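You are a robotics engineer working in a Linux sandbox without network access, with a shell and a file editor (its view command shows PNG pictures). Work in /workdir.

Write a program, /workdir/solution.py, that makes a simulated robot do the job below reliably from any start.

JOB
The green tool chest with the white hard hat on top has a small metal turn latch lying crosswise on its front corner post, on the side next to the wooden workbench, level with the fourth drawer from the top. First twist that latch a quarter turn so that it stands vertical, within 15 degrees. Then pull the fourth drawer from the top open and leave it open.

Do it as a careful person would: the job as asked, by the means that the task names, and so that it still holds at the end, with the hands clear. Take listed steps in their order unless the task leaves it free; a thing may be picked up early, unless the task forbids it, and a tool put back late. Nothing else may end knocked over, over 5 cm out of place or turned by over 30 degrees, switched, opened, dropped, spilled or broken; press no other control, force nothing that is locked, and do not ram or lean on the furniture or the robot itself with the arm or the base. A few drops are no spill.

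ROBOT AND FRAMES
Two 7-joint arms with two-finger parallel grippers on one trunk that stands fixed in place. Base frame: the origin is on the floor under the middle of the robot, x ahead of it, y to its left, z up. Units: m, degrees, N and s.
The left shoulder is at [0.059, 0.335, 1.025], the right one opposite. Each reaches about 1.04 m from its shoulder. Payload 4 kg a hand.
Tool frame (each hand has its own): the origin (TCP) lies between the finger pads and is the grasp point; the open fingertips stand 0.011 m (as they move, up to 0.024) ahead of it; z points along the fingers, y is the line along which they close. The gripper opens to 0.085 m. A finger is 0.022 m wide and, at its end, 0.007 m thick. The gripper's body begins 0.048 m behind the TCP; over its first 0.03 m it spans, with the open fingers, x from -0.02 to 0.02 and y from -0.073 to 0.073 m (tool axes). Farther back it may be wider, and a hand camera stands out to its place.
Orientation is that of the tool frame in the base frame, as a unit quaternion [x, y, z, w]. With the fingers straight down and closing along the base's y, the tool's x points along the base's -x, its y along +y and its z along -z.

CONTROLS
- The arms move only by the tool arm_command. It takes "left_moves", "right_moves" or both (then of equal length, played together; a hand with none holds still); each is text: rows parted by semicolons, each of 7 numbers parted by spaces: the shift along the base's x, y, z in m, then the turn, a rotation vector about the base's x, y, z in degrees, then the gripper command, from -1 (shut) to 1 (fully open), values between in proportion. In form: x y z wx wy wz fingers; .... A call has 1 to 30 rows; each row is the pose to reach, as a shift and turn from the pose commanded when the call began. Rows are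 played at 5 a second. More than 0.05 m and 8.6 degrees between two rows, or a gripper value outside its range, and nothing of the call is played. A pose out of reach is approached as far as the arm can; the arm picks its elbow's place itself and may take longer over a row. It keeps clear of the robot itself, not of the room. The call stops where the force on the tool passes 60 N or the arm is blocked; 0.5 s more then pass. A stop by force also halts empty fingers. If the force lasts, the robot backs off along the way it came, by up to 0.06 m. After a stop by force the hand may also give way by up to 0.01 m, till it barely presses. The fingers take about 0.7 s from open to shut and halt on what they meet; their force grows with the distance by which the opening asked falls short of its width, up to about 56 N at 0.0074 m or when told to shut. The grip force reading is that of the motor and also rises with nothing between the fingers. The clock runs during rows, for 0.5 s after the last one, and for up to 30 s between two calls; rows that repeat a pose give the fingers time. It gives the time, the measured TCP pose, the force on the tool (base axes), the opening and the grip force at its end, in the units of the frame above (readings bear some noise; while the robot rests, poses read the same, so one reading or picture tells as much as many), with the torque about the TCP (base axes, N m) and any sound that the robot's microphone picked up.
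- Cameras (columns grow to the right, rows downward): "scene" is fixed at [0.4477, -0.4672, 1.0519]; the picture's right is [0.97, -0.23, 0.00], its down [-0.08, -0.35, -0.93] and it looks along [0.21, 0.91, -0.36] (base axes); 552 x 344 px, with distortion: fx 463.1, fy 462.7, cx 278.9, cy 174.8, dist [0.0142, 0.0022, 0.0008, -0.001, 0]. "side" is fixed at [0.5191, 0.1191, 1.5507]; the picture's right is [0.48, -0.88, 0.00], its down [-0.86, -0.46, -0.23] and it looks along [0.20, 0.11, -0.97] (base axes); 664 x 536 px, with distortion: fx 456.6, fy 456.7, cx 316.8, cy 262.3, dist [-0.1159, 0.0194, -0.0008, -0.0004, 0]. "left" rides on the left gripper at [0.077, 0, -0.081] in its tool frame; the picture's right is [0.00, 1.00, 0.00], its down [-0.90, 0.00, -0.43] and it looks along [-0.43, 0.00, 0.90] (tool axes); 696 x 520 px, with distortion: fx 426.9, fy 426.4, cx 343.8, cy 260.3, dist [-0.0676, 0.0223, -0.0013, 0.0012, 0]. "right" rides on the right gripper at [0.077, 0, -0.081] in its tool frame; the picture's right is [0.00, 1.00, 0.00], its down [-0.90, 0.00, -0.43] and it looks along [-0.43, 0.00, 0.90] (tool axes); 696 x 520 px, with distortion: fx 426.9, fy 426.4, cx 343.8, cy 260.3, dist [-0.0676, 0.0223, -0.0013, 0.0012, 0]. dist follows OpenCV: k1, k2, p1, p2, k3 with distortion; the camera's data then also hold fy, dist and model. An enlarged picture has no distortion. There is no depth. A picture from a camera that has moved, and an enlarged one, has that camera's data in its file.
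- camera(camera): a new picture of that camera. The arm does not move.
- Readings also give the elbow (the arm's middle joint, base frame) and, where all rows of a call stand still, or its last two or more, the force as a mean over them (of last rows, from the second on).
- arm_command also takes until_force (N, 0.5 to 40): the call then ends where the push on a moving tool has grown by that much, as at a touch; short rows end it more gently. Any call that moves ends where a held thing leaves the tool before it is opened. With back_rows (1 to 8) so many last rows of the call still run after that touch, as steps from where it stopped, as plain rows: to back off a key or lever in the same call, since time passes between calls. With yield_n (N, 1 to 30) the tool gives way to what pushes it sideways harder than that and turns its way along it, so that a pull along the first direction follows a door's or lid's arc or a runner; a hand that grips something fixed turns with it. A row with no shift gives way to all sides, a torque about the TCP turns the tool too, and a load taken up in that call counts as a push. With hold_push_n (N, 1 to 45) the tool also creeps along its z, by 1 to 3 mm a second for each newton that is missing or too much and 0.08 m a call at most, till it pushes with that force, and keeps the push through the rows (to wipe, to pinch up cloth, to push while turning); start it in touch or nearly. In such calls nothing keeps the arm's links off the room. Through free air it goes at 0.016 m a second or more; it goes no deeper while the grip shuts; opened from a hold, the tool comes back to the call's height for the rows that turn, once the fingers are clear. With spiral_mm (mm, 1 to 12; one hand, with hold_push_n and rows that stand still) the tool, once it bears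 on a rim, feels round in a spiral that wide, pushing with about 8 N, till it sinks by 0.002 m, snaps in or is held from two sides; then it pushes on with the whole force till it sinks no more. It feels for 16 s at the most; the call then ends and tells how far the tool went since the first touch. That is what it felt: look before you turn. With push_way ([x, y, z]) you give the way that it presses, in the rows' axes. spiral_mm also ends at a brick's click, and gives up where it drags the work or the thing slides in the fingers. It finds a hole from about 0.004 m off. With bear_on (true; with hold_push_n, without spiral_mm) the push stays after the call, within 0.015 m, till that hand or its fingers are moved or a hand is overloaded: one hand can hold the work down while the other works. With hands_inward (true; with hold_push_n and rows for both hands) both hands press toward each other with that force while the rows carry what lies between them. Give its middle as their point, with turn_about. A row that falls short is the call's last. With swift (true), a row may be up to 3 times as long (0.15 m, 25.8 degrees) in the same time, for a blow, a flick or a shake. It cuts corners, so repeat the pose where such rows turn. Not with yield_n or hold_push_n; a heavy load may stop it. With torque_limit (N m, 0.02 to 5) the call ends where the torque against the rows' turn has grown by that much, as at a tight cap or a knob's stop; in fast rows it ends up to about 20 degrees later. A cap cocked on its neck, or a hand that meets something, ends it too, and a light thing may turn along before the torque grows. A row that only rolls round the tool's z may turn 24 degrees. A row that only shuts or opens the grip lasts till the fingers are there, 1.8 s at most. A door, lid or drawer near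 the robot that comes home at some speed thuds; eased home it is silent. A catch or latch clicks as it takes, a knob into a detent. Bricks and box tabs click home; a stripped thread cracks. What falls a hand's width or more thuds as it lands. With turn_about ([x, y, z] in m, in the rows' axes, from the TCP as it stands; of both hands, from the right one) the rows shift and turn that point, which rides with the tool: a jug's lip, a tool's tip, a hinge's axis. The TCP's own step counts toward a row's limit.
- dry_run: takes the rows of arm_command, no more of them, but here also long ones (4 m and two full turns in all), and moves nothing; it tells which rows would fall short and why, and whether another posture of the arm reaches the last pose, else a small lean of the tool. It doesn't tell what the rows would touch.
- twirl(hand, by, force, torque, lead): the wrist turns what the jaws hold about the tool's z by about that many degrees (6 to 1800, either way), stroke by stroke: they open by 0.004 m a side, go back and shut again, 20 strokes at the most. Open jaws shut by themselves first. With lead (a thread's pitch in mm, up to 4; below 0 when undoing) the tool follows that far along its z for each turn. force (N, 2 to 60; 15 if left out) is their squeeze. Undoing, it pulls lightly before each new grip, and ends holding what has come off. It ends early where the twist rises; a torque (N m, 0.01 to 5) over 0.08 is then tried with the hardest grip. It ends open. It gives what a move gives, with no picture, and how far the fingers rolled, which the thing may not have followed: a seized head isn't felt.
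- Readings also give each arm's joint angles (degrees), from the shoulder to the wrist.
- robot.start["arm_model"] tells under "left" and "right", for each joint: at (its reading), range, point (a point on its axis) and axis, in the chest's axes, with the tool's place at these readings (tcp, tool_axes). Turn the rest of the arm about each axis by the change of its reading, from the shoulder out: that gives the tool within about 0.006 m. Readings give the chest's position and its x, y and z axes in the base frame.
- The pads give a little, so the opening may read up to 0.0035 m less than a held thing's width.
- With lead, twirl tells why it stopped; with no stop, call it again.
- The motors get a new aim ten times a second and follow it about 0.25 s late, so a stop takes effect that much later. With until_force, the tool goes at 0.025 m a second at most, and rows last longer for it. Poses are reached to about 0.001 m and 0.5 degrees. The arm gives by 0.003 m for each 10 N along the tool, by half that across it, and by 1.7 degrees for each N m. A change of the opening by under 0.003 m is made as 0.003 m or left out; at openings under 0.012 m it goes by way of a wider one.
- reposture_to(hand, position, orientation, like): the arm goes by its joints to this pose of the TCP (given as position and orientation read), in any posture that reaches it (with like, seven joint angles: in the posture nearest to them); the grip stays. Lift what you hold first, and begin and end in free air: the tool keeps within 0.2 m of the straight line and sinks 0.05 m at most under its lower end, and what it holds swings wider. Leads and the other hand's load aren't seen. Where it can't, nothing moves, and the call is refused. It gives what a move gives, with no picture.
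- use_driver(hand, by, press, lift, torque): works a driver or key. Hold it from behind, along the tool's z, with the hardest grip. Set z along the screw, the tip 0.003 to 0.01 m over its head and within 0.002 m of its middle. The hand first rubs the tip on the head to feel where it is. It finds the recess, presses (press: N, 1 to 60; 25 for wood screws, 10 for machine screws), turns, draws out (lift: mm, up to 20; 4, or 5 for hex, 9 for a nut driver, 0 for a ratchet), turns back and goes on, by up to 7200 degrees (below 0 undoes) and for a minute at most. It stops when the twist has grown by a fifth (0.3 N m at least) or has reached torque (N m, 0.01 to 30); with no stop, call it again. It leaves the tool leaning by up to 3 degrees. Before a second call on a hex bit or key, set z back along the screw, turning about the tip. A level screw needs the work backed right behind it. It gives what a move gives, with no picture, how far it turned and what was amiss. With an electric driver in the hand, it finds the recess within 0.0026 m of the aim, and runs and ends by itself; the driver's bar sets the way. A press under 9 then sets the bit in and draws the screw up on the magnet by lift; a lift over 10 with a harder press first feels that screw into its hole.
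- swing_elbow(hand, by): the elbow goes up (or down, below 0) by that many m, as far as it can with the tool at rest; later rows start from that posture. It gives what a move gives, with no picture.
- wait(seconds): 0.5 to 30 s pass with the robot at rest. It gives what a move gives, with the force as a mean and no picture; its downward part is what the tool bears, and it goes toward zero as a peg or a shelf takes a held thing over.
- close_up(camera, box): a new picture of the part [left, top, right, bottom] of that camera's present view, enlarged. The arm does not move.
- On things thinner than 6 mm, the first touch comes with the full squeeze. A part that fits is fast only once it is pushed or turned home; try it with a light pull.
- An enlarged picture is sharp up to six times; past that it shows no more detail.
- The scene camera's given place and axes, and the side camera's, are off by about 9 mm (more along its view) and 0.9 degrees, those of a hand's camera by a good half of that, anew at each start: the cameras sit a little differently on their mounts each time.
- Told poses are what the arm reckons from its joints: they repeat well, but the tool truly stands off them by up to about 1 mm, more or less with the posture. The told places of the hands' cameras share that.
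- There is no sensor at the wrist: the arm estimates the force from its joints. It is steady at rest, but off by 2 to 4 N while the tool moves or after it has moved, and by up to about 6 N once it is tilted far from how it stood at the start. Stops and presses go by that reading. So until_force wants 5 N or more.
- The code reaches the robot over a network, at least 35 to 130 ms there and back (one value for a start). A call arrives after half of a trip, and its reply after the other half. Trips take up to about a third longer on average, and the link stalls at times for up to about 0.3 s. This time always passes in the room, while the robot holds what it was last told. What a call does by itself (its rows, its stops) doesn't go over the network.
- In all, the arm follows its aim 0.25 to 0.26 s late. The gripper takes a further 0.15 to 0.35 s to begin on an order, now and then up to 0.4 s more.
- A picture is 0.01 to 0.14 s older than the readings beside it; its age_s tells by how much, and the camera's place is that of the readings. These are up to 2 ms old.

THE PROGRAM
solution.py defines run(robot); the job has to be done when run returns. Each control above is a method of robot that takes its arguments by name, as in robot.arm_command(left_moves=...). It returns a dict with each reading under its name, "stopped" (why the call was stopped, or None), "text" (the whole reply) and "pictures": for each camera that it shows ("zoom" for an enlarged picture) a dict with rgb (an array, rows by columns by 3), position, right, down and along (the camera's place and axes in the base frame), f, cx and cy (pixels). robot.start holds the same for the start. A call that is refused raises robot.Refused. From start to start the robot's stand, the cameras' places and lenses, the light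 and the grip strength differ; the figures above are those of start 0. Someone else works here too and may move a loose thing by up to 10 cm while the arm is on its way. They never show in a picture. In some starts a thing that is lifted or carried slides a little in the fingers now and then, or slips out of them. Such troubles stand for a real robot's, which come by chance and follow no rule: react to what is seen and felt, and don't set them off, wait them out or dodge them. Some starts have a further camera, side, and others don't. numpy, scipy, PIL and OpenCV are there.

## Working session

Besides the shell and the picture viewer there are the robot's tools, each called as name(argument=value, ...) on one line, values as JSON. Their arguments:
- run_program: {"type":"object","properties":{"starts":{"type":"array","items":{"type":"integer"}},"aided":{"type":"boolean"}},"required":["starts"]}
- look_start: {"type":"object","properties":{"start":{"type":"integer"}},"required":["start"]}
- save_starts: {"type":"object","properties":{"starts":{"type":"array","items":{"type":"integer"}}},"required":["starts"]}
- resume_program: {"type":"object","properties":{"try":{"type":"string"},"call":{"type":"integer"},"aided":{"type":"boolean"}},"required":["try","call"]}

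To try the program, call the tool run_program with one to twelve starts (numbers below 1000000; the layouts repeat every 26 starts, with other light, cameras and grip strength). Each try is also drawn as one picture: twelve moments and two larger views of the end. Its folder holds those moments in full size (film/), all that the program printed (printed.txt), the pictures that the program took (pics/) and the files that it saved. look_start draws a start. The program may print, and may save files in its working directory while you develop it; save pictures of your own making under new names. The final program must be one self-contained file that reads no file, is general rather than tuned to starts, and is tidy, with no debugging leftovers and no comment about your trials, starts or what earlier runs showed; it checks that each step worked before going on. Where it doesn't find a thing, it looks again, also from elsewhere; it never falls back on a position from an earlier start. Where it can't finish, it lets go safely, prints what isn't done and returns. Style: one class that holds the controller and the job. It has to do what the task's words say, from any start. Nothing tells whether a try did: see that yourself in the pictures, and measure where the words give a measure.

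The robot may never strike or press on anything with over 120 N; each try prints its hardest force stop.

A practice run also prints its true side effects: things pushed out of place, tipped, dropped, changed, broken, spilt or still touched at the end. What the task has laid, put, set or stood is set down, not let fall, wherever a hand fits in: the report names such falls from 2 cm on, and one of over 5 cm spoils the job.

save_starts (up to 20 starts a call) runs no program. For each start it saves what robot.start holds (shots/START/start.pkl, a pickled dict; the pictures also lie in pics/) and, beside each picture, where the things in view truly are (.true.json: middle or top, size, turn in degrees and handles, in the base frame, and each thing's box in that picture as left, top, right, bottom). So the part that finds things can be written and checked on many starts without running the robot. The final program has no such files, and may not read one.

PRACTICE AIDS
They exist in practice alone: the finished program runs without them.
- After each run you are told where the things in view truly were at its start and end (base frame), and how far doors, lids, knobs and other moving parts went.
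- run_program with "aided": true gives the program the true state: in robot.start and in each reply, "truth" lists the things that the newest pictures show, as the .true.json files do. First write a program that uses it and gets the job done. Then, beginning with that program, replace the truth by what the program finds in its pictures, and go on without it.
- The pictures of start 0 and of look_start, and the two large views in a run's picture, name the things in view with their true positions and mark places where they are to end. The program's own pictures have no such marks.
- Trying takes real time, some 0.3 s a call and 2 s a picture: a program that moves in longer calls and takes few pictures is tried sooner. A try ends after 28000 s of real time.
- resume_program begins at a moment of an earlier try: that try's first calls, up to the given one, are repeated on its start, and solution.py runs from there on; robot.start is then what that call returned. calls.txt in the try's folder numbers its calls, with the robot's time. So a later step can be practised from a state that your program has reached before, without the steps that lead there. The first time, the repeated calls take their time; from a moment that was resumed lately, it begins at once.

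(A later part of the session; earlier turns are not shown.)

View /workdir/runs/007_start5/film.png

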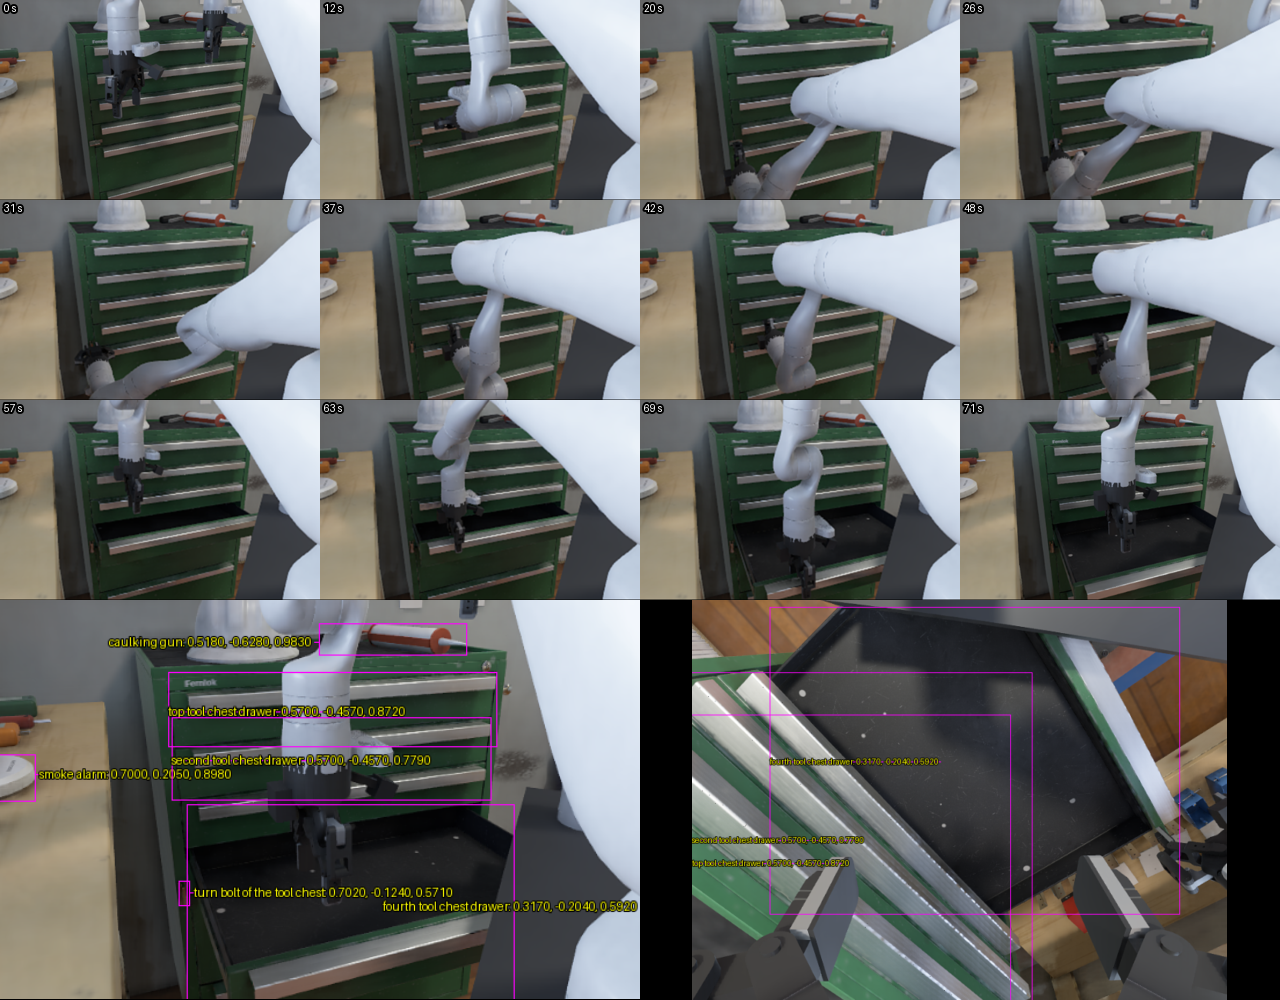

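```bash
cd /workdir && ls -la . dev runs && cat dev/core.py
```

```text
.:
total 17852
drwxr-xr-x  7 agent agent    4096 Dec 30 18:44 .
drwxr-xr-x 22 root  root     4096 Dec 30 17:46 ..
drwxr-xr-x  2 agent agent    4096 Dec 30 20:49 dev
-rw-r--r--  1 agent agent 3959251 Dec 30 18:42 m_left.png
-rw-r--r--  1 agent agent 3800470 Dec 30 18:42 m_right.png
-rw-r--r--  1 agent agent 4368484 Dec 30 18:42 m_scene.png
-rw-r--r--  1 agent agent 4223714 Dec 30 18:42 m_side.png
drwxr-xr-x  2 agent agent    4096 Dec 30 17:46 pics
drwxr-xr-x 11 agent agent    4096 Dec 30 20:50 runs
drwxr-xr-x 28 agent agent    4096 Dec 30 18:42 shots
-rw-r--r--  1 agent agent   15675 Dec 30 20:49 solution.py
drwxr-xr-x  3 agent agent    4096 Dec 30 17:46 start0
-rw-r--r--  1 agent agent     803 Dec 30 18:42 summ.py
-rw-r--r--  1 agent agent 1868160 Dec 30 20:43 v1.png

dev:
total 80
drwxr-xr-x 2 agent agent  4096 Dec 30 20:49 .
drwxr-xr-x 7 agent agent  4096 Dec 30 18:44 ..
-rw-r--r-- 1 agent agent   166 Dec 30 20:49 aid.py
-rw-r--r-- 1 agent agent   984 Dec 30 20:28 cam.py
-rw-r--r-- 1 agent agent  3012 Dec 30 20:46 coarse.py
-rw-r--r-- 1 agent agent  1473 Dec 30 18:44 common.py
-rw-r--r-- 1 agent agent 13882 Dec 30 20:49 core.py
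-rw-r--r-- 1 agent agent   825 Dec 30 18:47 crop.py
-rw-r--r-- 1 agent agent   708 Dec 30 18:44 e1.py
-rw-r--r-- 1 agent agent  2732 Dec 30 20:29 e2.py
-rw-r--r-- 1 agent agent  2253 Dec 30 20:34 e3.py
-rw-r--r-- 1 agent agent  1627 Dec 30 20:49 hooks.py
-rw-r--r-- 1 agent agent   903 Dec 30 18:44 ik1.py
-rw-r--r-- 1 agent agent  2007 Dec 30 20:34 kin.py
-rw-r--r-- 1 agent agent   675 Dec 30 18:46 mont.py
-rw-r--r-- 1 agent agent  1595 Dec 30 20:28 tri.py
-rw-r--r-- 1 agent agent   774 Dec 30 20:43 tri2.py

runs:
total 44
drwxr-xr-x 11 agent agent 4096 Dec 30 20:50 .
drwxr-xr-x  7 agent agent 4096 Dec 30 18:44 ..
drwxr-xr-x  3 agent agent 4096 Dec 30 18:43 003_start5
drwxr-xr-x  4 agent agent 4096 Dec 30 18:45 004_start0
drwxr-xr-x  4 agent agent 4096 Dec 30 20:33 005_start0
drwxr-xr-x  4 agent agent 4096 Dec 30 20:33 005_start5
drwxr-xr-x  4 agent agent 4096 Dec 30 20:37 006_start0
drwxr-xr-x  4 agent agent 4096 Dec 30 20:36 006_start2
drwxr-xr-x  4 agent agent 4096 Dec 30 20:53 007_start1
drwxr-xr-x  4 agent agent 4096 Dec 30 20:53 007_start2
drwxr-xr-x  4 agent agent 4096 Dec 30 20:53 007_start5
"""Twists the tool chest's latch upright, then pulls its fourth drawer open.

The chest is found by fitting a dimensioned model of its front to the pictures.
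The left hand does the work while the right one is held out of its way.

Chest frame: the origin is on the floor under the chest's left front corner,
x points into the chest, y to its left (toward the workbench) and z up.
"""
import cv2
import numpy as np
from scipy.ndimage import gaussian_filter1d, map_coordinates
from scipy.optimize import least_squares
from scipy.spatial.transform import Rotation

# The chest and its drawers (m).
CHEST_WIDTH, CHEST_DEPTH = 0.68, 0.50
CHEST_BOTTOM, CHEST_TOP = 0.125, 0.96
PULL_BOTTOMS = np.array([0.9035, 0.810, 0.717, 0.6235, 0.530, 0.325])
PULL_HEIGHT, PULL_DEPTH, PULL_INSET = 0.024, 0.036, 0.050
PANEL_THICKNESS = 0.015
FOURTH_PULL_Z = PULL_BOTTOMS[3] + PULL_HEIGHT / 2
FOURTH_TOP = 0.650

# The latch: its pivot, and for its two parts (front x, tail, length, half width).
PIVOT = np.array([0.0, -0.011, 0.585])
PLATE = (-0.007, 0.0065, 0.0405, 0.007)
RIB = (-0.028, 0.0065, 0.0305, 0.003)

# The gripper.
FULL_OPENING = 0.085
TIP_AHEAD = 0.024

# The job.
LATCH_TOLERANCE = 7.0
GRIP_Y = -0.14
FIRST_PULL, ROOM_FROM_ABOVE, FULL_PULL = 0.14, 0.125, 0.36
ATTEMPTS = 3

UP, RIGHT = np.array([0.0, 0.0, 1.0]), np.array([0.0, -1.0, 0.0])


def turn(axis, degrees):
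    """Rotation matrix about a unit axis."""
    return cv2.Rodrigues(np.radians(degrees) * np.asarray(axis, float))[0]


def rotation_vector(matrix):
    return Rotation.from_matrix(matrix).as_rotvec()


def tool_axes(camera_side, pitch=0.0):
    """Tool axes in the chest frame: fingers toward the chest, then pitched down."""
    ahead = np.array([1.0, 0.0, 0.0])
    return turn([0, 1, 0], pitch) @ np.c_[camera_side, np.cross(ahead, camera_side), ahead]


def latch_direction(angle):
    """The way that the latch points: 0 degrees is crosswise, 90 straight down."""
    return turn([1, 0, 0], angle) @ RIGHT


def box_distance(points, low, high):
    return np.linalg.norm(points - np.clip(points, low, high), axis=1)


class ChestJob:
    def __init__(self, robot):
        self.robot = robot
        self.state = robot.start
        self.opening = {"left": FULL_OPENING, "right": FULL_OPENING}
        self.chest = None            # x, y, z and yaw of the chest frame
        self.mount = np.zeros(6)     # how the left camera sits off its told place
        self.drawer_out = 0.0
        self.engaged = False         # whether the fingers stand round a part
        self.todo = ["twist the latch upright", "pull the fourth drawer open"]

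    # ---------------------------------------------------------------- frames

    def chest_axes(self):
        return turn(UP, np.degrees(self.chest[3]))

    def to_base(self, points):
        return np.asarray(points) @ self.chest_axes().T + self.chest[:3]

    def to_chest(self, points):
        return (np.asarray(points) - self.chest[:3]) @ self.chest_axes()

    def pose(self, hand="left"):
        return (np.array(self.state[hand + "_position"]),
                Rotation.from_quat(self.state[hand + "_orientation"]).as_matrix())

    def joints(self, hand="left"):
        return np.array(self.state[hand + "_joint angles"], float)

    def place(self):
        """The left TCP in the chest frame."""
        return self.to_chest(self.pose()[0])

    # ------------------------------------------------------------ kinematics

    def forward(self, joints, hand="left"):
        """TCP, tool axes, and each joint's point and axis, in the base frame."""
        start = self.robot.start
        model = start["arm_model"][hand]
        rotation, shift = np.array(start["chest axes"]).T, np.array(start["chest position"])
        points, axes = [], []
        for point, axis, change in zip(np.array(model["point"]), model["axis"], joints - model["at"]):
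            points.append(rotation @ point + shift)
            axes.append(rotation @ axis)
            rotation = rotation @ turn(axis, change)
            shift = points[-1] - rotation @ point
        return (rotation @ model["tcp"] + shift, rotation @ np.transpose(model["tool_axes"]),
                np.array(points), np.array(axes))

    def inverse(self, position, rotation, swivel):
        """Left joint angles for a pose, with joint 3 at swivel and the wrist not flipped."""
        joints = self.joints()
        joints[2] = swivel
        free = [0, 1, 3, 4, 5, 6]
        for _ in range(80):
            tcp, tool, points, axes = self.forward(joints)
            error = np.r_[position - tcp, 0.3 * rotation_vector(rotation @ tool.T)]
            if np.linalg.norm(error) < 1e-4:
                low, high = np.transpose(self.robot.start["arm_model"]["left"]["range"])
                return joints if np.all((joints > low + 2) & (joints < high - 2)) else None
            jacobian = np.r_[np.cross(axes, tcp - points).T, 0.3 * axes.T][:, free]
            step = np.degrees(jacobian.T @ np.linalg.solve(jacobian @ jacobian.T + 1e-4 * np.eye(6), error))
            joints[free] += step * min(1.0, 15 / np.abs(step).max())
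            if abs(joints[4]) > 100:
                joints[4:] = joints[4] + 180, -joints[5], joints[6] + 180
            joints = (joints + 180) % 360 - 180
        return None

    def spheres(self, joints, hand="left"):
        """Centres and radii of balls that cover an arm, its cameras and its open fingers."""
        tcp, tool, points, _ = self.forward(joints, hand)
        on_tool = np.array([[0, 0, -0.24], [0, 0, -0.17], [0, 0, -0.10], [0.06, 0, -0.17],
                            [0.085, 0, -0.085], [0, 0.05, -0.04], [0, -0.05, -0.04], [0, 0, 0]])
        centres = np.r_[np.linspace(points[1], points[3], 6)[2:],
                        np.linspace(points[3], points[5], 5)[1:], tcp + on_tool @ tool.T]
        radii = [0.06, 0.06, 0.075, 0.08] + [0.06] * 4 + [0.05, 0.05, 0.05, 0.04] + [0.03] * 4
        return centres, np.array(radii)

    def clearances(self, joints, other_arm):
        """Gap from each ball of the left arm to the chest, the bench side and the robot."""
        centres, radii = self.spheres(joints)
        local = self.to_chest(centres)
        other_centres, other_radii = other_arm
        distances = [
            box_distance(local, [-PULL_DEPTH, -CHEST_WIDTH, 0], [CHEST_DEPTH, 0, CHEST_TOP + 0.15]),
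            box_distance(local, [-PULL_DEPTH - self.drawer_out, -CHEST_WIDTH, FOURTH_TOP - 0.1],
                         [0, 0, FOURTH_TOP]),
            box_distance(local, [-3, 0.075, 0], [1, 1, 0.93]),
            box_distance(centres, [-0.15, -0.47, 0.69], [0.17, 0.47, 0.74]),
            (np.linalg.norm(centres[:, None] - other_centres, axis=2) - other_radii).min(axis=1),
        ]
        return np.min(distances, axis=0) - radii

    # --------------------------------------------------------------- control

    def play(self, steps, hand="left", **options):
        """Plays rows of (shift, turn) at the present opening; returns why it stopped."""
        fingers = 2 * self.opening[hand] / FULL_OPENING - 1
        rows = "; ".join(" ".join(f"{value:.5f}" for value in (*step, fingers)) for step in steps)
        self.state = self.robot.arm_command(**{hand + "_moves": rows}, **options)
        return self.state["stopped"]

    def shift(self, by, spin=(0.0, 0.0, 0.0), hand="left", speed=0.18, turn_rate=40, **options):
        """A straight move by a shift (m) and a turn (degrees), both in the base's axes."""
        seconds = max(np.linalg.norm(by) / speed, np.linalg.norm(spin) / turn_rate)
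        count = int(np.clip(np.ceil(5 * seconds), 1, 30))
        return self.play(np.outer(np.arange(1, count + 1) / count, np.r_[by, spin]), hand, **options)

    def glide(self, point, axes=None, **options):
        """A straight move of the left hand to a pose in the chest frame."""
        position, rotation = self.pose()
        goal = rotation if axes is None else self.chest_axes() @ axes
        return self.shift(self.to_base(point) - position,
                          np.degrees(rotation_vector(goal @ rotation.T)), **options)

    def travel(self, point, axes):
        """Takes the left arm to a pose in the chest frame, in its roomiest posture."""
        position, rotation = self.to_base(point), self.chest_axes() @ axes
        here, other_arm = self.joints(), self.spheres(self.joints("right"), "right")
        choices = []
        for swivel in range(0, 51, 5):
            joints = self.inverse(position, rotation, swivel)
            if joints is None:
                continue
            gaps = np.array([self.clearances(q, other_arm) for q in np.linspace(here, joints, 13)[1:]])
            if gaps.min() > 0.005:
                crowding = (np.maximum(0.12 - gaps, 0) ** 2).sum(axis=1)
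                choices.append((crowding.mean() + crowding[-1] + 4e-5 * swivel, joints.tolist()))
        if not choices:
            raise RuntimeError("the left arm has no clear way to its next pose")
        self.state = self.robot.reposture_to(
            hand="left", position=position.tolist(),
            orientation=Rotation.from_matrix(rotation).as_quat().tolist(), like=min(choices)[1])
        self.expect_free(self.state["stopped"])
        if np.linalg.norm(self.pose()[0] - position) > 0.01:
            raise RuntimeError("the left arm did not reach its pose")

    def fingers(self, opening):
        """Drives the left fingers to an opening; returns the width that they reach."""
        self.opening["left"] = opening
        self.play(np.zeros((3, 6)))
        return self.state["left_width"]

    @staticmethod
    def expect_free(stopped):
        if stopped:
            raise RuntimeError(f"a move through free air was {stopped}")

    # ------------------------------------------------------------ perception
#PERCEPTION#
    # --------------------------------------------------------------- the job

    def make_room(self):
        """Parks the right hand high on its own side and brings the left one before the chest."""
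        position = self.pose("right")[0]
        shoulder = self.forward(self.joints("right"), "right")[2][1]
        park = shoulder + [0.27, -0.03, 0.03]
        park -= self.chest_axes()[:, 0] * max(self.to_chest(park)[0] + 0.2, 0)
        bearings = [np.degrees(np.arctan2(*(p - shoulder)[1::-1])) for p in (position, park)]
        self.expect_free(self.shift(park - position, UP * (bearings[1] - bearings[0]), hand="right"))
        self.expect_free(self.glide([-0.28, -0.18, 0.92]))

    def survey(self):
        """Looks at the chest's latch corner from three sides; returns the last view."""
        self.travel([-0.22, -0.13, 0.74], tool_axes(UP, 30))
        self.views.append(self.look())
        self.refine()
        self.travel([-0.12, -0.04, PIVOT[2]], tool_axes(UP))
        self.views.append(self.look())
        self.travel([-0.11, -0.02, PIVOT[2]], tool_axes(RIGHT))
        self.views.append(self.look())
        self.refine()

    def twist_latch(self, angle):
        """Pinches the rib where it stands and rolls the wrist about the latch's pivot."""
        along = latch_direction(angle)
        grip = PIVOT + 0.008 * along + [PLATE[0] - 0.004 - TIP_AHEAD, 0, 0]
        self.opening["left"] = 0.03
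        self.expect_free(self.glide(grip - [0.04, 0, 0], tool_axes(along)))
        self.engaged = True
        self.glide(grip, tool_axes(along), speed=0.05, until_force=10)
        if 0.003 < self.fingers(0.001) < 0.009:
            axis = self.chest_axes()[:, 0]
            self.shift(np.zeros(3), (91.5 - angle) * axis, turn_rate=30, torque_limit=2.0,
                       turn_about=(self.to_base(PIVOT) - self.pose()[0]).tolist())
        self.let_go(0.025, 0.075)

    def pull_from_front(self):
        """Pinches the pull strip from the front and draws the drawer part of the way out."""
        grip = np.array([-self.drawer_out - 0.008 - TIP_AHEAD, GRIP_Y, FOURTH_PULL_Z])
        self.travel(grip - [0.07, 0, 0], tool_axes(RIGHT))
        self.fingers(0.05)
        self.engaged = True
        self.glide(grip, tool_axes(RIGHT), speed=0.05, until_force=10)
        if abs(self.fingers(0.0) - PULL_HEIGHT) < 0.006:
            self.pull_to(FIRST_PULL)
        self.let_go(0.05, 0.04)
        self.expect_free(self.glide([self.place()[0] - 0.01, GRIP_Y, FOURTH_TOP + 0.12], tool_axes(RIGHT, 45)))

    def pull_from_above(self, goal):
        """Straddles the drawer's front and its pull strip and draws the drawer out."""
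        thickness = PANEL_THICKNESS + PULL_DEPTH
        grip = np.array([PANEL_THICKNESS - thickness / 2 - self.drawer_out, GRIP_Y, FOURTH_PULL_Z])
        self.opening["left"] = 0.078
        self.expect_free(self.glide(grip + 0.06 * UP, tool_axes(RIGHT, 90)))
        self.engaged = True
        blocked = self.glide(grip, tool_axes(RIGHT, 90), speed=0.05, until_force=10)
        if not blocked and abs(self.fingers(0.0) - thickness) < 0.008:
            self.pull_to(goal)
        self.let_go(0.078, 0.13)

    def pull_to(self, goal):
        before = self.place()[0]
        self.shift((self.drawer_out - goal) * self.chest_axes()[:, 0], speed=0.06)
        self.drawer_out += before - self.place()[0]

    def let_go(self, opening, distance):
        """Opens the fingers and draws the hand straight back."""
        self.fingers(opening)
        stopped = self.shift(-distance * self.pose()[1][:, 2], speed=0.1)
        self.engaged = False
        self.expect_free(stopped)

    def work(self):
        self.find_chest()
        self.make_room()
        self.survey()
        self.twist_latch(0.0)
        self.look()
        self.pull_from_front()
        self.travel([-self.drawer_out - 0.01, GRIP_Y, FOURTH_TOP + 0.12], tool_axes(RIGHT, 90))
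        self.look()
        self.pull_from_above(FULL_PULL)
        self.look()


def run(robot):
    ChestJob(robot).work()
```

```bash
cd /workdir && cat dev/aid.py dev/hooks.py dev/coarse.py dev/cam.py dev/mont.py dev/crop.py
```

```text
class _Job(ChestJob):
    def find_chest(s): s.chest=_truth(s.robot.start); s.views=[]
    def refine(s): pass
    def look(s): return s.robot.camera(camera='left')

# ---------------- dev hooks
import pickle as _pickle
class _Proxy:
    def __init__(s,robot):
        s._r=robot;s.start=robot.start;s.Refused=robot.Refused;s.log=[('start',{},robot.start)];s.job=None
    def __getattr__(s,name):
        f=getattr(s._r,name)
        def call(**kw):
            r=f(**kw);s.log.append((name,kw,r))
            if 'left_position' in r:
                j=s.job;c=lambda p:(j.to_chest(p).round(4).tolist() if j.chest is not None else p)
                extra=[l for l in r['text'].split('\n') if not l.startswith(('left_','right_','chest','clock','left joints','right joints'))]
                tr=[t['now'] for n in ('turn bolt','fourth') for t in r.get('truth',[]) if t['name'].startswith(n)]
                gap=j.clearances(j.joints(),j.spheres(j.joints('right'),'right'))[:8].min() if j.chest is not None else 0
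                print(len(s.log)-1,name[:4],r['clock'],c(r['left_position']),'q',[int(round(v)) for v in r['left_joint angles']],'el',np.round(c(r['left_elbow']),2).tolist(),'gap %.3f'%gap,'F',r['left_wrist_force'],'T',r['left_wrist_torque'],'w',r['left_width'],r['left_grasp_force'],tr,extra or '')
            return r
        return call
def _truth(start):
    b=[t for t in start['truth'] if t['name'].startswith('turn bolt')][0]
    yaw=np.arctan2(b['axis'][1],b['axis'][0])
    p=np.array(b['pivot'])+turn(UP,np.degrees(yaw))@[0.004,0.011,0]
    return np.array([p[0],p[1],0,yaw])
def run(robot):
    p=_Proxy(robot);job=_Job(p);p.job=job
    try: job.work()
    finally:
        _pickle.dump(p.log,open('log.pkl','wb'))
        print('chest',job.chest,'mount',job.mount)
import numpy as np,cv2,pickle,json,glob,time,sys
WIDTH=0.68;BODY_Z=(0.125,0.96);PULL_Z=np.array([0.9035,0.810,0.717,0.6235,0.530,0.325]);PULL_H=0.025;PULL_D=0.036
def view(p):
    rgb=cv2.GaussianBlur(p['rgb'].astype(np.float32),(0,0),1)+8
    r,g,b=np.moveaxis(np.log(rgb),2,0)
    green=np.clip(np.minimum(g-r,2*(g-b)+0.05)/0.3,-1,1)
    K=np.array([[p['f'],0,p['cx']],[0,p.get('fy',p['f']),p['cy']],[0,0,1]])
    return dict(green=green,K=K,dist=np.array(p.get('dist',np.zeros(5)),float),pos=np.array(p['position']),axes=np.array([p['right'],p['down'],p['along']]).T)
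def rays(v,step):
    h,w=v['green'].shape
    rng=np.random.default_rng(0);n=h*w//step**2
    u=rng.integers(0,w,n);r=rng.integers(0,h,n)
    xy=cv2.undistortPoints(np.c_[u,r].astype(float)[:,None],v['K'],v['dist'])[:,0]
    return np.tile(v['pos'],(n,1)),np.c_[xy,np.ones(n)]@v['axes'].T,v['green'][r,u]
def search(R,yaws,depths,cell):
    o,d,g=R
    w=g-0.1;wp=0.3-0.7*np.abs(g)
    best=(-np.inf,)
    nb=int(4/cell);span=int(round(WIDTH/cell))
    for yaw in yaws:
        n=np.array([np.cos(yaw),np.sin(yaw),0]);l=np.array([-n[1],n[0],0])
        k=d@n>0.02
        dx=d[k]@n;ox=o[k]@n;oy=o[k]@l;oz=o[k,2];sy=d[k]@l/dx;sz=d[k,2]/dx
        for x in depths:
            t=x-ox;z=oz+t*sz
            m=(t>0.05)&(z>BODY_Z[0])&(z<BODY_Z[1]+0.1)
            z=z[m];y=oy[m]+t[m]*sy[m];z2=z-PULL_D*sz[m]
            lo=np.minimum(z,z2)[:,None];hi=np.maximum(z-0,z2)[:,None]
            pull=((z2[:,None]>PULL_Z)&(lo<PULL_Z+PULL_H)).any(1)
            val=np.where(pull,wp[k][m],np.where(z<BODY_Z[1],w[k][m],0))
            c=np.cumsum(np.bincount(np.clip(((y+2)/cell).astype(int),0,nb-1),val,nb))
            s=c[span:-1]-c[:-span-1];i=s.argmax()
            if s[i]>best[0]:best=(s[i],yaw,x,(i+span+1)*cell-2)
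    return best
if __name__=='__main__':
  for cams in (['left','right','scene','side'],['left','right','scene'],['left','right'],['left']):
    E=[];t0=time.time()
    for i in range(26):
        s=pickle.load(open(f'shots/{i}/start.pkl','rb'))
        b=[t for f in glob.glob(f'shots/{i}/pics/*.true.json') for t in json.load(open(f))['things'] if t['name'].startswith('turn bolt')][0]
        yaw=np.arctan2(b['axis'][1],b['axis'][0]);n=np.array([np.cos(yaw),np.sin(yaw),0]);l=np.array([-n[1],n[0],0])
        true=np.array(b['pivot'])+0.004*n+0.011*l
        V=[view(s['pictures'][c]) for c in cams]
        R=[np.concatenate(a) for a in zip(*[rays(v,14) for v in V])]
        sc,a,x,y=search(R,np.radians(np.arange(-121,122,3)),np.arange(0.3,1.4,0.02),0.01)
        R=[np.concatenate(a) for a in zip(*[rays(v,6) for v in V])]
        sc,a,x,y=search(R,a+np.radians(np.arange(-4,4.1,0.5)),x+np.arange(-0.05,0.05,0.004),0.002)
        c=np.array([x*np.cos(a)-y*np.sin(a),x*np.sin(a)+y*np.cos(a),0.585])
        E.append([(c-true)@n*1000,(c-true)@l*1000,np.degrees(a-yaw),sc/(R[2]>0.5).sum(),sc])
    np.set_printoptions(precision=2,suppress=True,linewidth=200)
    print(cams,(time.time()-t0)/26);print(np.array(E).T.round(2))
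import json,numpy as np,cv2
from scipy.spatial.transform import Rotation as Rot
def load(f):
    j=json.load(open(f.replace('.png','.json')))
    j['rgb']=cv2.imread(f)[:,:,::-1]
    return j
def proj(c,P,m=np.zeros(6)):
    A=np.array([c['right'],c['down'],c['along']])
    q=(np.atleast_2d(P)-c['position'])@A.T
    q=(q-m[:3])@Rot.from_rotvec(m[3:]).as_matrix()
    x,y=q[:,0]/q[:,2],q[:,1]/q[:,2]
    k1,k2,p1,p2,k3=c.get('dist',[0]*5)
    r=x*x+y*y;s=1+k1*r+k2*r*r+k3*r**3
    return np.c_[c['cx']+c['f']*(x*s+2*p1*x*y+p2*(r+2*x*x)),c['cy']+c.get('fy',c['f'])*(y*s+p1*(r+2*y*y)+2*p2*x*y)]
def ray(c,uv):
    K=np.array([[c['f'],0,c['cx']],[0,c.get('fy',c['f']),c['cy']],[0,0,1]])
    n=cv2.undistortPoints(np.array(uv,float).reshape(-1,1,2),K,np.array(c.get('dist',[0]*5),float)).reshape(-1,2)
    return np.c_[n,np.ones(len(n))]@np.array([c['right'],c['down'],c['along']])
def hit(c,uv,ax,val):
    d=ray(c,uv);p=np.array(c['position']);return p+d*((val-p[ax])/d[:,ax])[:,None]
import sys,cv2,numpy as np
out,cols,scale=sys.argv[1],int(sys.argv[2]),float(sys.argv[3])
ims=[cv2.imread(f) for f in sys.argv[4:]]
h,w=int(ims[0].shape[0]*scale),int(ims[0].shape[1]*scale)
o=[]
for f,im in zip(sys.argv[4:],ims):
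    k=min(h/im.shape[0],w/im.shape[1]); im=cv2.resize(im,(int(im.shape[1]*k),int(im.shape[0]*k)),interpolation=cv2.INTER_AREA if k<1 else cv2.INTER_CUBIC)
    c=np.zeros((h,w,3),np.uint8);c[:im.shape[0],:im.shape[1]]=im
    cv2.putText(c,f.replace('runs/','').replace('/pics','')[-30:],(4,14),0,0.45,(0,255,255),1);o.append(c)
while len(o)%cols:o.append(o[0]*0)
cv2.imwrite(out,np.vstack([np.hstack(o[i:i+cols]) for i in range(0,len(o),cols)]))
import sys,cv2,numpy as np
# crop.py out scale file:x0,y0,w,h ...
out,k=sys.argv[1],int(sys.argv[2]);o=[]
for a in sys.argv[3:]:
    f,b=a.split(':');x,y,w,h=map(int,b.split(','))
    im=cv2.imread(f)[y:y+h,x:x+w]
    im=cv2.resize(im,None,fx=k,fy=k,interpolation=cv2.INTER_CUBIC)
    im=np.clip(255*(im/255.)**0.75,0,255).astype(np.uint8)
    for u in range((x+9)//10*10,x+w,10):
        X=int((u-x+0.5)*k);cv2.line(im,(X,0),(X,8),(0,255,255),1)
        if u%20==0:cv2.putText(im,str(u),(X-12,20),0,0.4,(0,255,255),1)
    for v in range((y+9)//10*10,y+h,10):
        Y=int((v-y+0.5)*k);cv2.line(im,(0,Y),(8,Y),(0,255,255),1)
        if v%20==0:cv2.putText(im,str(v),(10,Y+4),0,0.4,(0,255,255),1)
    o.append(im)
H=max(i.shape[0] for i in o)
cv2.imwrite(out,np.hstack([np.pad(i,((0,H-i.shape[0]),(0,4),(0,0))) for i in o]))
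```

run_program(starts=[3,4,6,7,8,9,12,14,16,22], aided=true)

```text
start 3: the program ran to its end; ended at 80 s after 32 calls; force stops 0; side effects: none; picture: runs/008_start3/film.png
truly, at the start (base frame, m): turn bolt of the tool chest middle [0.884, 0.495, 0.585], turned to 0.0 degrees (shut 0.0, open 90.0); fourth tool chest drawer middle [1.026, 0.18, 0.592], slid to 0.0 (shut 0.0, open 0.375); laser measure middle [0.32, 0.761, 0.894], turned -90.0 degrees; smoke alarm test button middle [0.622, 0.74, 0.92], slid to -0.0 (shut 0.0, open 0.003); smoke alarm middle [0.65, 0.74, 0.898], turned 0.0 degrees; old nine-volt battery middle [0.678, 0.74, 0.91], turned 0.0 degrees
truly, at the end (base frame, m): turn bolt of the tool chest middle [0.884, 0.509, 0.571], turned to 90.0 degrees (shut 0.0, open 90.0); fourth tool chest drawer middle [0.668, 0.18, 0.592], slid to 0.3582 (shut 0.0, open 0.375); new nine-volt battery middle [0.52, 0.72, 0.888], turned -180.0 degrees; smoke alarm middle [0.65, 0.74, 0.898], turned 0.0 degrees; smoke alarm test button middle [0.622, 0.74, 0.92], slid to -0.0 (shut 0.0, open 0.003); old nine-volt battery middle [0.678, 0.74, 0.91], turned 0.0 degrees
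truly, parts that move: turn bolt of the tool chest turns from 0 (shut) to 90 (open) degrees: 0 at the start, 0 to 90 on the way, 90 at the end; fourth tool chest drawer slides from 0 (shut) to 375 (open) mm: 0 at the start, 0 to 358.2 on the way, 358.2 at the end; smoke alarm test button slides from 0 (shut) to 3 (open) mm: -0 at the start, -0 to -0 on the way, -0 at the end; top tool chest drawer slides from 0 (shut) to 375 (open) mm: 0 at the start, 0 to 0 on the way, 0 at the end; second tool chest drawer slides from 0 (shut) to 375 (open) mm: 0 at the start, 0 to 0 on the way, 0 at the end; third tool chest drawer slides from 0 (shut) to 375 (open) mm: 0 at the start, 0 to 0 on the way, 0 at the end; fifth tool chest drawer slides from 0 (shut) to 375 (open) mm: 0 at the start, 0 to 0 on the way, 0 at the end
.1399, 0.6361] q [27, 114, 50, 78, -36, -74, 44] el [-0.49, -0.36, 0.85] gap 0.144 F [-1.5, -3.5, -3.1] T [-0.25, -0.4, 0.62] w 0.0499 0.0 [90.0, 0.0] 
18 arm_ 45.9 [-0.0323, -0.14, 0.6352] q [21, 113, 52, 63, -35, -64, 49] el [-0.48, -0.32, 0.85] gap 0.144 F [-4.6, -2.0, -1.5] T [-0.23, -0.27, 0.36] w 0.0499 0.0 [90.0, 0.0] 
19 arm_ 47.8 [-0.0323, -0.1402, 0.6354] q [21, 114, 52, 62, -36, -64, 50] el [-0.48, -0.32, 0.85] gap 0.152 F [-2.1, -3.0, -2.3] T [-0.23, -0.67, 0.6] w 0.0232 59.9 [90.0, 0.0] 
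20 arm_ 50.8 [-0.1715, -0.1399, 0.6356] q [31, 116, 45, 89, -40, -84, 40] el [-0.51, -0.38, 0.84] gap 0.150 F [1.2, -1.5, -1.8] T [-0.39, -1.41, -0.15] w 0.0232 60.7 [90.0, 0.1392] 
21 arm_ 53.4 [-0.1715, -0.1399, 0.6357] q [31, 116, 45, 89, -40, -84, 40] el [-0.51, -0.38, 0.83] gap 0.128 F [-1.4, -3.9, -3.5] T [-0.2, -0.44, 0.56] w 0.0499 0.0 [90.0, 0.1392] 
22 arm_ 54.7 [-0.213, -0.1404, 0.6338] q [33, 117, 42, 96, -41, -89, 37] el [-0.52, -0.39, 0.83] gap 0.128 F [-1.8, -4.9, -3.3] T [-0.15, -0.48, 0.74] w 0.0499 0.0 [90.0, 0.1392] 
23 arm_ 56.9 [-0.2227, -0.1394, 0.7703] q [36, 77, 71, 117, 44, -67, 9] el [-0.5, -0.42, 1.11] gap 0.118 F [1.3, -4.0, -0.4] T [0.35, 0.0, 0.34] w 0.0499 0.0 [90.0, 0.1392] 
24 repo 64.9 [-0.1492, -0.1401, 0.7696] q [-2, 69, 8, 40, -8, 72, 97] el [-0.45, -0.17, 1.18] gap 0.162 F [-2.9, 0.1, 0.9] T [-0.11, -0.56, 0.0] w 0.0499 0.1 [90.0, 0.1392] 
26 arm_ 66.4 [-0.1499, -0.14, 0.6957] q [-2, 75, 7, 40, -8, 66, 97] el [-0.43, -0.17, 1.13] gap 0.054 F [-1.0, -0.6, 1.7] T [0.05, -0.21, 0.14] w 0.078 0.0 [90.0, 0.1392] 
27 arm_ 69.4 [-0.1497, -0.1401, 0.6355] q [-2, 80, 7, 38, -8, 62, 97] el [-0.42, -0.17, 1.09] gap 0.053 F [-0.7, -1.6, 2.4] T [0.26, -0.19, -0.07] w 0.078 0.0 [90.0, 0.1392] 
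28 arm_ 71.5 [-0.1496, -0.1401, 0.6358] q [-2, 80, 7, 38, -8, 62, 97] el [-0.42, -0.17, 1.1] gap 0.053 F [0.1, -2.3, 4.1] T [0.49, 0.7, 0.3] w 0.054 59.4 [90.0, 0.1388] 
29 arm_ 75.9 [-0.369, -0.1401, 0.6354] q [-4, 59, 4, 101, -9, 19, 104] el [-0.48, -0.16, 1.24] gap 0.054 F [4.3, -1.6, 0.2] T [0.39, 1.18, 0.57] w 0.0536 59.0 [90.0, 0.358] 
30 arm_ 77.5 [-0.3703, -0.1398, 0.6357] q [-4, 59, 3, 100, -9, 20, 105] el [-0.48, -0.16, 1.24] gap 0.156 F [-0.1, -0.5, -1.2] T [0.05, -0.02, 0.06] w 0.0785 0.1 [90.0, 0.3582] 
31 arm_ 79.5 [-0.3704, -0.1392, 0.7662] q [-2, 43, 7, 102, -8, 36, 104] el [-0.55, -0.17, 1.33] gap 0.154 F [-0.1, 0.6, 0.3] T [-0.05, -0.05, 0.03] w 0.0785 0.0 [90.0, 0.3582] 
chest [0.899 0.52  0.    0.   ] mount [0. 0. 0. 0. 0. 0.]

start 4: the program ran to its end; ended at 79 s after 32 calls; force stops 0; side effects: none; picture: runs/008_start4/film.png
truly, at the start (base frame, m): turn bolt of the tool chest middle [0.884, 0.495, 0.585], turned to 0.0 degrees (shut 0.0, open 90.0); fourth tool chest drawer middle [1.026, 0.18, 0.592], slid to 0.0 (shut 0.0, open 0.375); new nine-volt battery middle [0.52, 0.72, 0.888], turned 180.0 degrees; laser measure middle [0.32, 0.76, 0.894], turned -90.0 degrees; laser measure button middle [0.32, 0.782, 0.912], slid to -0.0 (shut 0.0, open 0.003); smoke alarm test button middle [0.622, 0.74, 0.92], slid to -0.0 (shut 0.0, open 0.003); smoke alarm middle [0.65, 0.74, 0.898], turned 0.0 degrees; old nine-volt battery middle [0.678, 0.74, 0.91], turned 0.0 degrees
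truly, at the end (base frame, m): turn bolt of the tool chest middle [0.884, 0.509, 0.571], turned to 90.0 degrees (shut 0.0, open 90.0); fourth tool chest drawer middle [0.667, 0.18, 0.592], slid to 0.3593 (shut 0.0, open 0.375); new nine-volt battery middle [0.52, 0.72, 0.888], turned 180.0 degrees; smoke alarm middle [0.65, 0.74, 0.898], turned 0.0 degrees; smoke alarm test button middle [0.622, 0.74, 0.92], slid to -0.0 (shut 0.0, open 0.003); old nine-volt battery middle [0.678, 0.74, 0.91], turned 0.0 degrees
truly, parts that move: turn bolt of the tool chest turns from 0 (shut) to 90 (open) degrees: 0 at the start, 0 to 90 on the way, 90 at the end; fourth tool chest drawer slides from 0 (shut) to 375 (open) mm: 0 at the start, 0 to 359.3 on the way, 359.3 at the end; laser measure button slides from 0 (shut) to 3 (open) mm: -0 at the start, -0 to -0 on the way, -0 at the end; smoke alarm test button slides from 0 (shut) to 3 (open) mm: -0 at the start, -0 to -0 on the way, -0 at the end; top tool chest drawer slides from 0 (shut) to 375 (open) mm: 0 at the start, 0 to 0 on the way, 0 at the end; second tool chest drawer slides from 0 (shut) to 375 (open) mm: 0 at the start, 0 to 0 on the way, 0 at the end; third tool chest drawer slides from 0 (shut) to 375 (open) mm: 0 at the start, 0 to 0 on the way, 0 at the end; fifth tool chest drawer slides from 0 (shut) to 375 (open) mm: 0 at the start, 0 to 0 on the way, 0 at the end

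17 arm_ 43.1 [-0.1025, -0.1399, 0.6359] q [27, 114, 49, 78, -36, -74, 44] el [-0.49, -0.36, 0.85] gap 0.146 F [4.2, 5.6, -0.8] T [0.04, -0.43, -0.81] w 0.05 0.1 [90.0, 0.0] 
18 arm_ 46.5 [-0.0316, -0.14, 0.6355] q [21, 113, 52, 63, -34, -64, 50] el [-0.48, -0.32, 0.86] gap 0.146 F [3.0, 4.7, 0.2] T [-0.01, -0.25, -0.72] w 0.05 0.0 [90.0, 0.0] 
19 arm_ 48.2 [-0.0315, -0.1401, 0.6351] q [21, 113, 52, 62, -35, -64, 50] el [-0.48, -0.32, 0.85] gap 0.153 F [3.9, 3.6, 1.5] T [-0.23, -0.19, -0.45] w 0.0232 43.8 [90.0, 0.0] 
20 arm_ 51.2 [-0.171, -0.14, 0.635] q [31, 116, 45, 89, -40, -84, 40] el [-0.51, -0.38, 0.84] gap 0.152 F [8.6, 5.5, 1.7] T [-0.07, -0.01, -0.32] w 0.0232 43.3 [90.0, 0.1395] 
21 arm_ 52.8 [-0.1713, -0.1402, 0.6351] q [31, 116, 45, 90, -39, -84, 40] el [-0.51, -0.38, 0.84] gap 0.128 F [4.9, 3.8, 1.3] T [0.03, -0.1, -0.56] w 0.05 0.1 [90.0, 0.1395] 
22 arm_ 53.8 [-0.2119, -0.1411, 0.6354] q [33, 117, 43, 96, -41, -89, 37] el [-0.52, -0.39, 0.83] gap 0.129 F [4.6, 4.2, 0.9] T [0.0, -0.15, -0.57] w 0.05 0.0 [90.0, 0.1395] 
23 arm_ 55.9 [-0.2215, -0.1391, 0.7695] q [36, 77, 72, 117, 44, -67, 8] el [-0.5, -0.42, 1.11] gap 0.118 F [2.5, 1.4, -0.4] T [-0.19, -0.02, -0.13] w 0.05 0.1 [90.0, 0.1395] 
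24 repo 63.9 [-0.1497, -0.1403, 0.7696] q [-2, 69, 7, 40, -7, 72, 97] el [-0.45, -0.17, 1.18] gap 0.162 F [1.2, 1.3, -1.3] T [-0.16, 0.08, -0.01] w 0.05 0.1 [90.0, 0.1395] 
26 arm_ 65.2 [-0.1491, -0.1392, 0.6974] q [-2, 74, 7, 40, -7, 66, 97] el [-0.43, -0.17, 1.14] gap 0.054 F [0.7, 0.4, 1.3] T [-0.01, -0.02, 0.02] w 0.078 0.1 [90.0, 0.1395] 
27 arm_ 68.2 [-0.151, -0.1401, 0.6333] q [-2, 80, 8, 39, -9, 62, 98] el [-0.42, -0.17, 1.09] gap 0.053 F [0.0, 2.8, 2.1] T [-0.35, -0.1, 0.02] w 0.078 0.1 [90.0, 0.1395] 
28 arm_ 70.0 [-0.1506, -0.1401, 0.6341] q [-2, 80, 8, 39, -10, 62, 98] el [-0.43, -0.17, 1.1] gap 0.055 F [2.9, 1.3, 1.3] T [-0.14, 0.53, 0.27] w 0.0536 43.4 [90.0, 0.1393] 
29 arm_ 74.3 [-0.3704, -0.1404, 0.6338] q [-4, 59, 4, 101, -11, 19, 107] el [-0.48, -0.16, 1.24] gap 0.054 F [3.4, 0.1, 1.5] T [0.45, -0.69, 0.08] w 0.0536 43.3 [90.0, 0.359] 
30 arm_ 76.5 [-0.3706, -0.1403, 0.6339] q [-4, 59, 4, 101, -11, 19, 106] el [-0.48, -0.16, 1.24] gap 0.154 F [2.8, -0.3, 0.8] T [0.12, 0.28, -0.05] w 0.0784 0.1 [90.0, 0.3593] 
31 arm_ 78.5 [-0.373, -0.14, 0.7648] q [-2, 43, 7, 102, -9, 35, 104] el [-0.55, -0.18, 1.33] gap 0.154 F [0.1, 2.2, -2.1] T [-0.27, -0.1, 0.13] w 0.0784 0.1 [90.0, 0.3593] 
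chest [0.899 0.52  0.    0.   ] mount [0. 0. 0. 0. 0. 0.]

start 6: the program ran to its end; ended at 78 s after 32 calls; force stops 0; side effects: none; picture: runs/008_start6/film.png
truly, at the start (base frame, m): turn bolt of the tool chest middle [0.884, 0.495, 0.585], turned to 0.0 degrees (shut 0.0, open 90.0); fourth tool chest drawer middle [1.026, 0.18, 0.592], slid to 0.0 (shut 0.0, open 0.375); new nine-volt battery middle [0.52, 0.72, 0.888], turned -180.0 degrees; laser measure middle [0.32, 0.761, 0.894], turned -90.0 degrees; smoke alarm test button middle [0.622, 0.74, 0.92], slid to -0.0 (shut 0.0, open 0.003); smoke alarm middle [0.65, 0.74, 0.898], turned 0.0 degrees; old nine-volt battery middle [0.678, 0.74, 0.91], turned 0.0 degrees
truly, at the end (base frame, m): turn bolt of the tool chest middle [0.884, 0.509, 0.571], turned to 90.0 degrees (shut 0.0, open 90.0); fourth tool chest drawer middle [0.667, 0.18, 0.592], slid to 0.3589 (shut 0.0, open 0.375); new nine-volt battery middle [0.52, 0.72, 0.888], turned -180.0 degrees; smoke alarm middle [0.65, 0.74, 0.898], turned 0.0 degrees; smoke alarm test button middle [0.622, 0.74, 0.92], slid to -0.0 (shut 0.0, open 0.003); old nine-volt battery middle [0.678, 0.74, 0.91], turned 0.0 degrees
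truly, parts that move: turn bolt of the tool chest turns from 0 (shut) to 90 (open) degrees: 0 at the start, 0 to 90 on the way, 90 at the end; fourth tool chest drawer slides from 0 (shut) to 375 (open) mm: 0 at the start, 0 to 358.9 on the way, 358.9 at the end; smoke alarm test button slides from 0 (shut) to 3 (open) mm: -0 at the start, -0 to -0 on the way, -0 at the end; top tool chest drawer slides from 0 (shut) to 375 (open) mm: 0 at the start, 0 to 0 on the way, 0 at the end; second tool chest drawer slides from 0 (shut) to 375 (open) mm: 0 at the start, 0 to 0 on the way, 0 at the end; third tool chest drawer slides from 0 (shut) to 375 (open) mm: 0 at the start, 0 to 0 on the way, 0 at the end; fifth tool chest drawer slides from 0 (shut) to 375 (open) mm: 0 at the start, 0 to 0 on the way, 0 at the end; moisture meter button slides from 0 (shut) to 3 (open) mm: -0 at the start, -0 to -0 on the way, -0 at the end
_ 42.0 [-0.102, -0.1399, 0.6355] q [27, 114, 50, 78, -36, -74, 44] el [-0.49, -0.35, 0.85] gap 0.144 F [1.2, 2.0, 2.5] T [-0.24, 1.2, -0.83] w 0.0501 0.1 [90.0, 0.0] 
18 arm_ 45.4 [-0.0322, -0.1397, 0.6354] q [21, 113, 52, 63, -35, -64, 49] el [-0.48, -0.32, 0.85] gap 0.144 F [0.0, 1.2, 1.2] T [-0.18, 0.77, -0.45] w 0.0501 0.1 [90.0, 0.0] 
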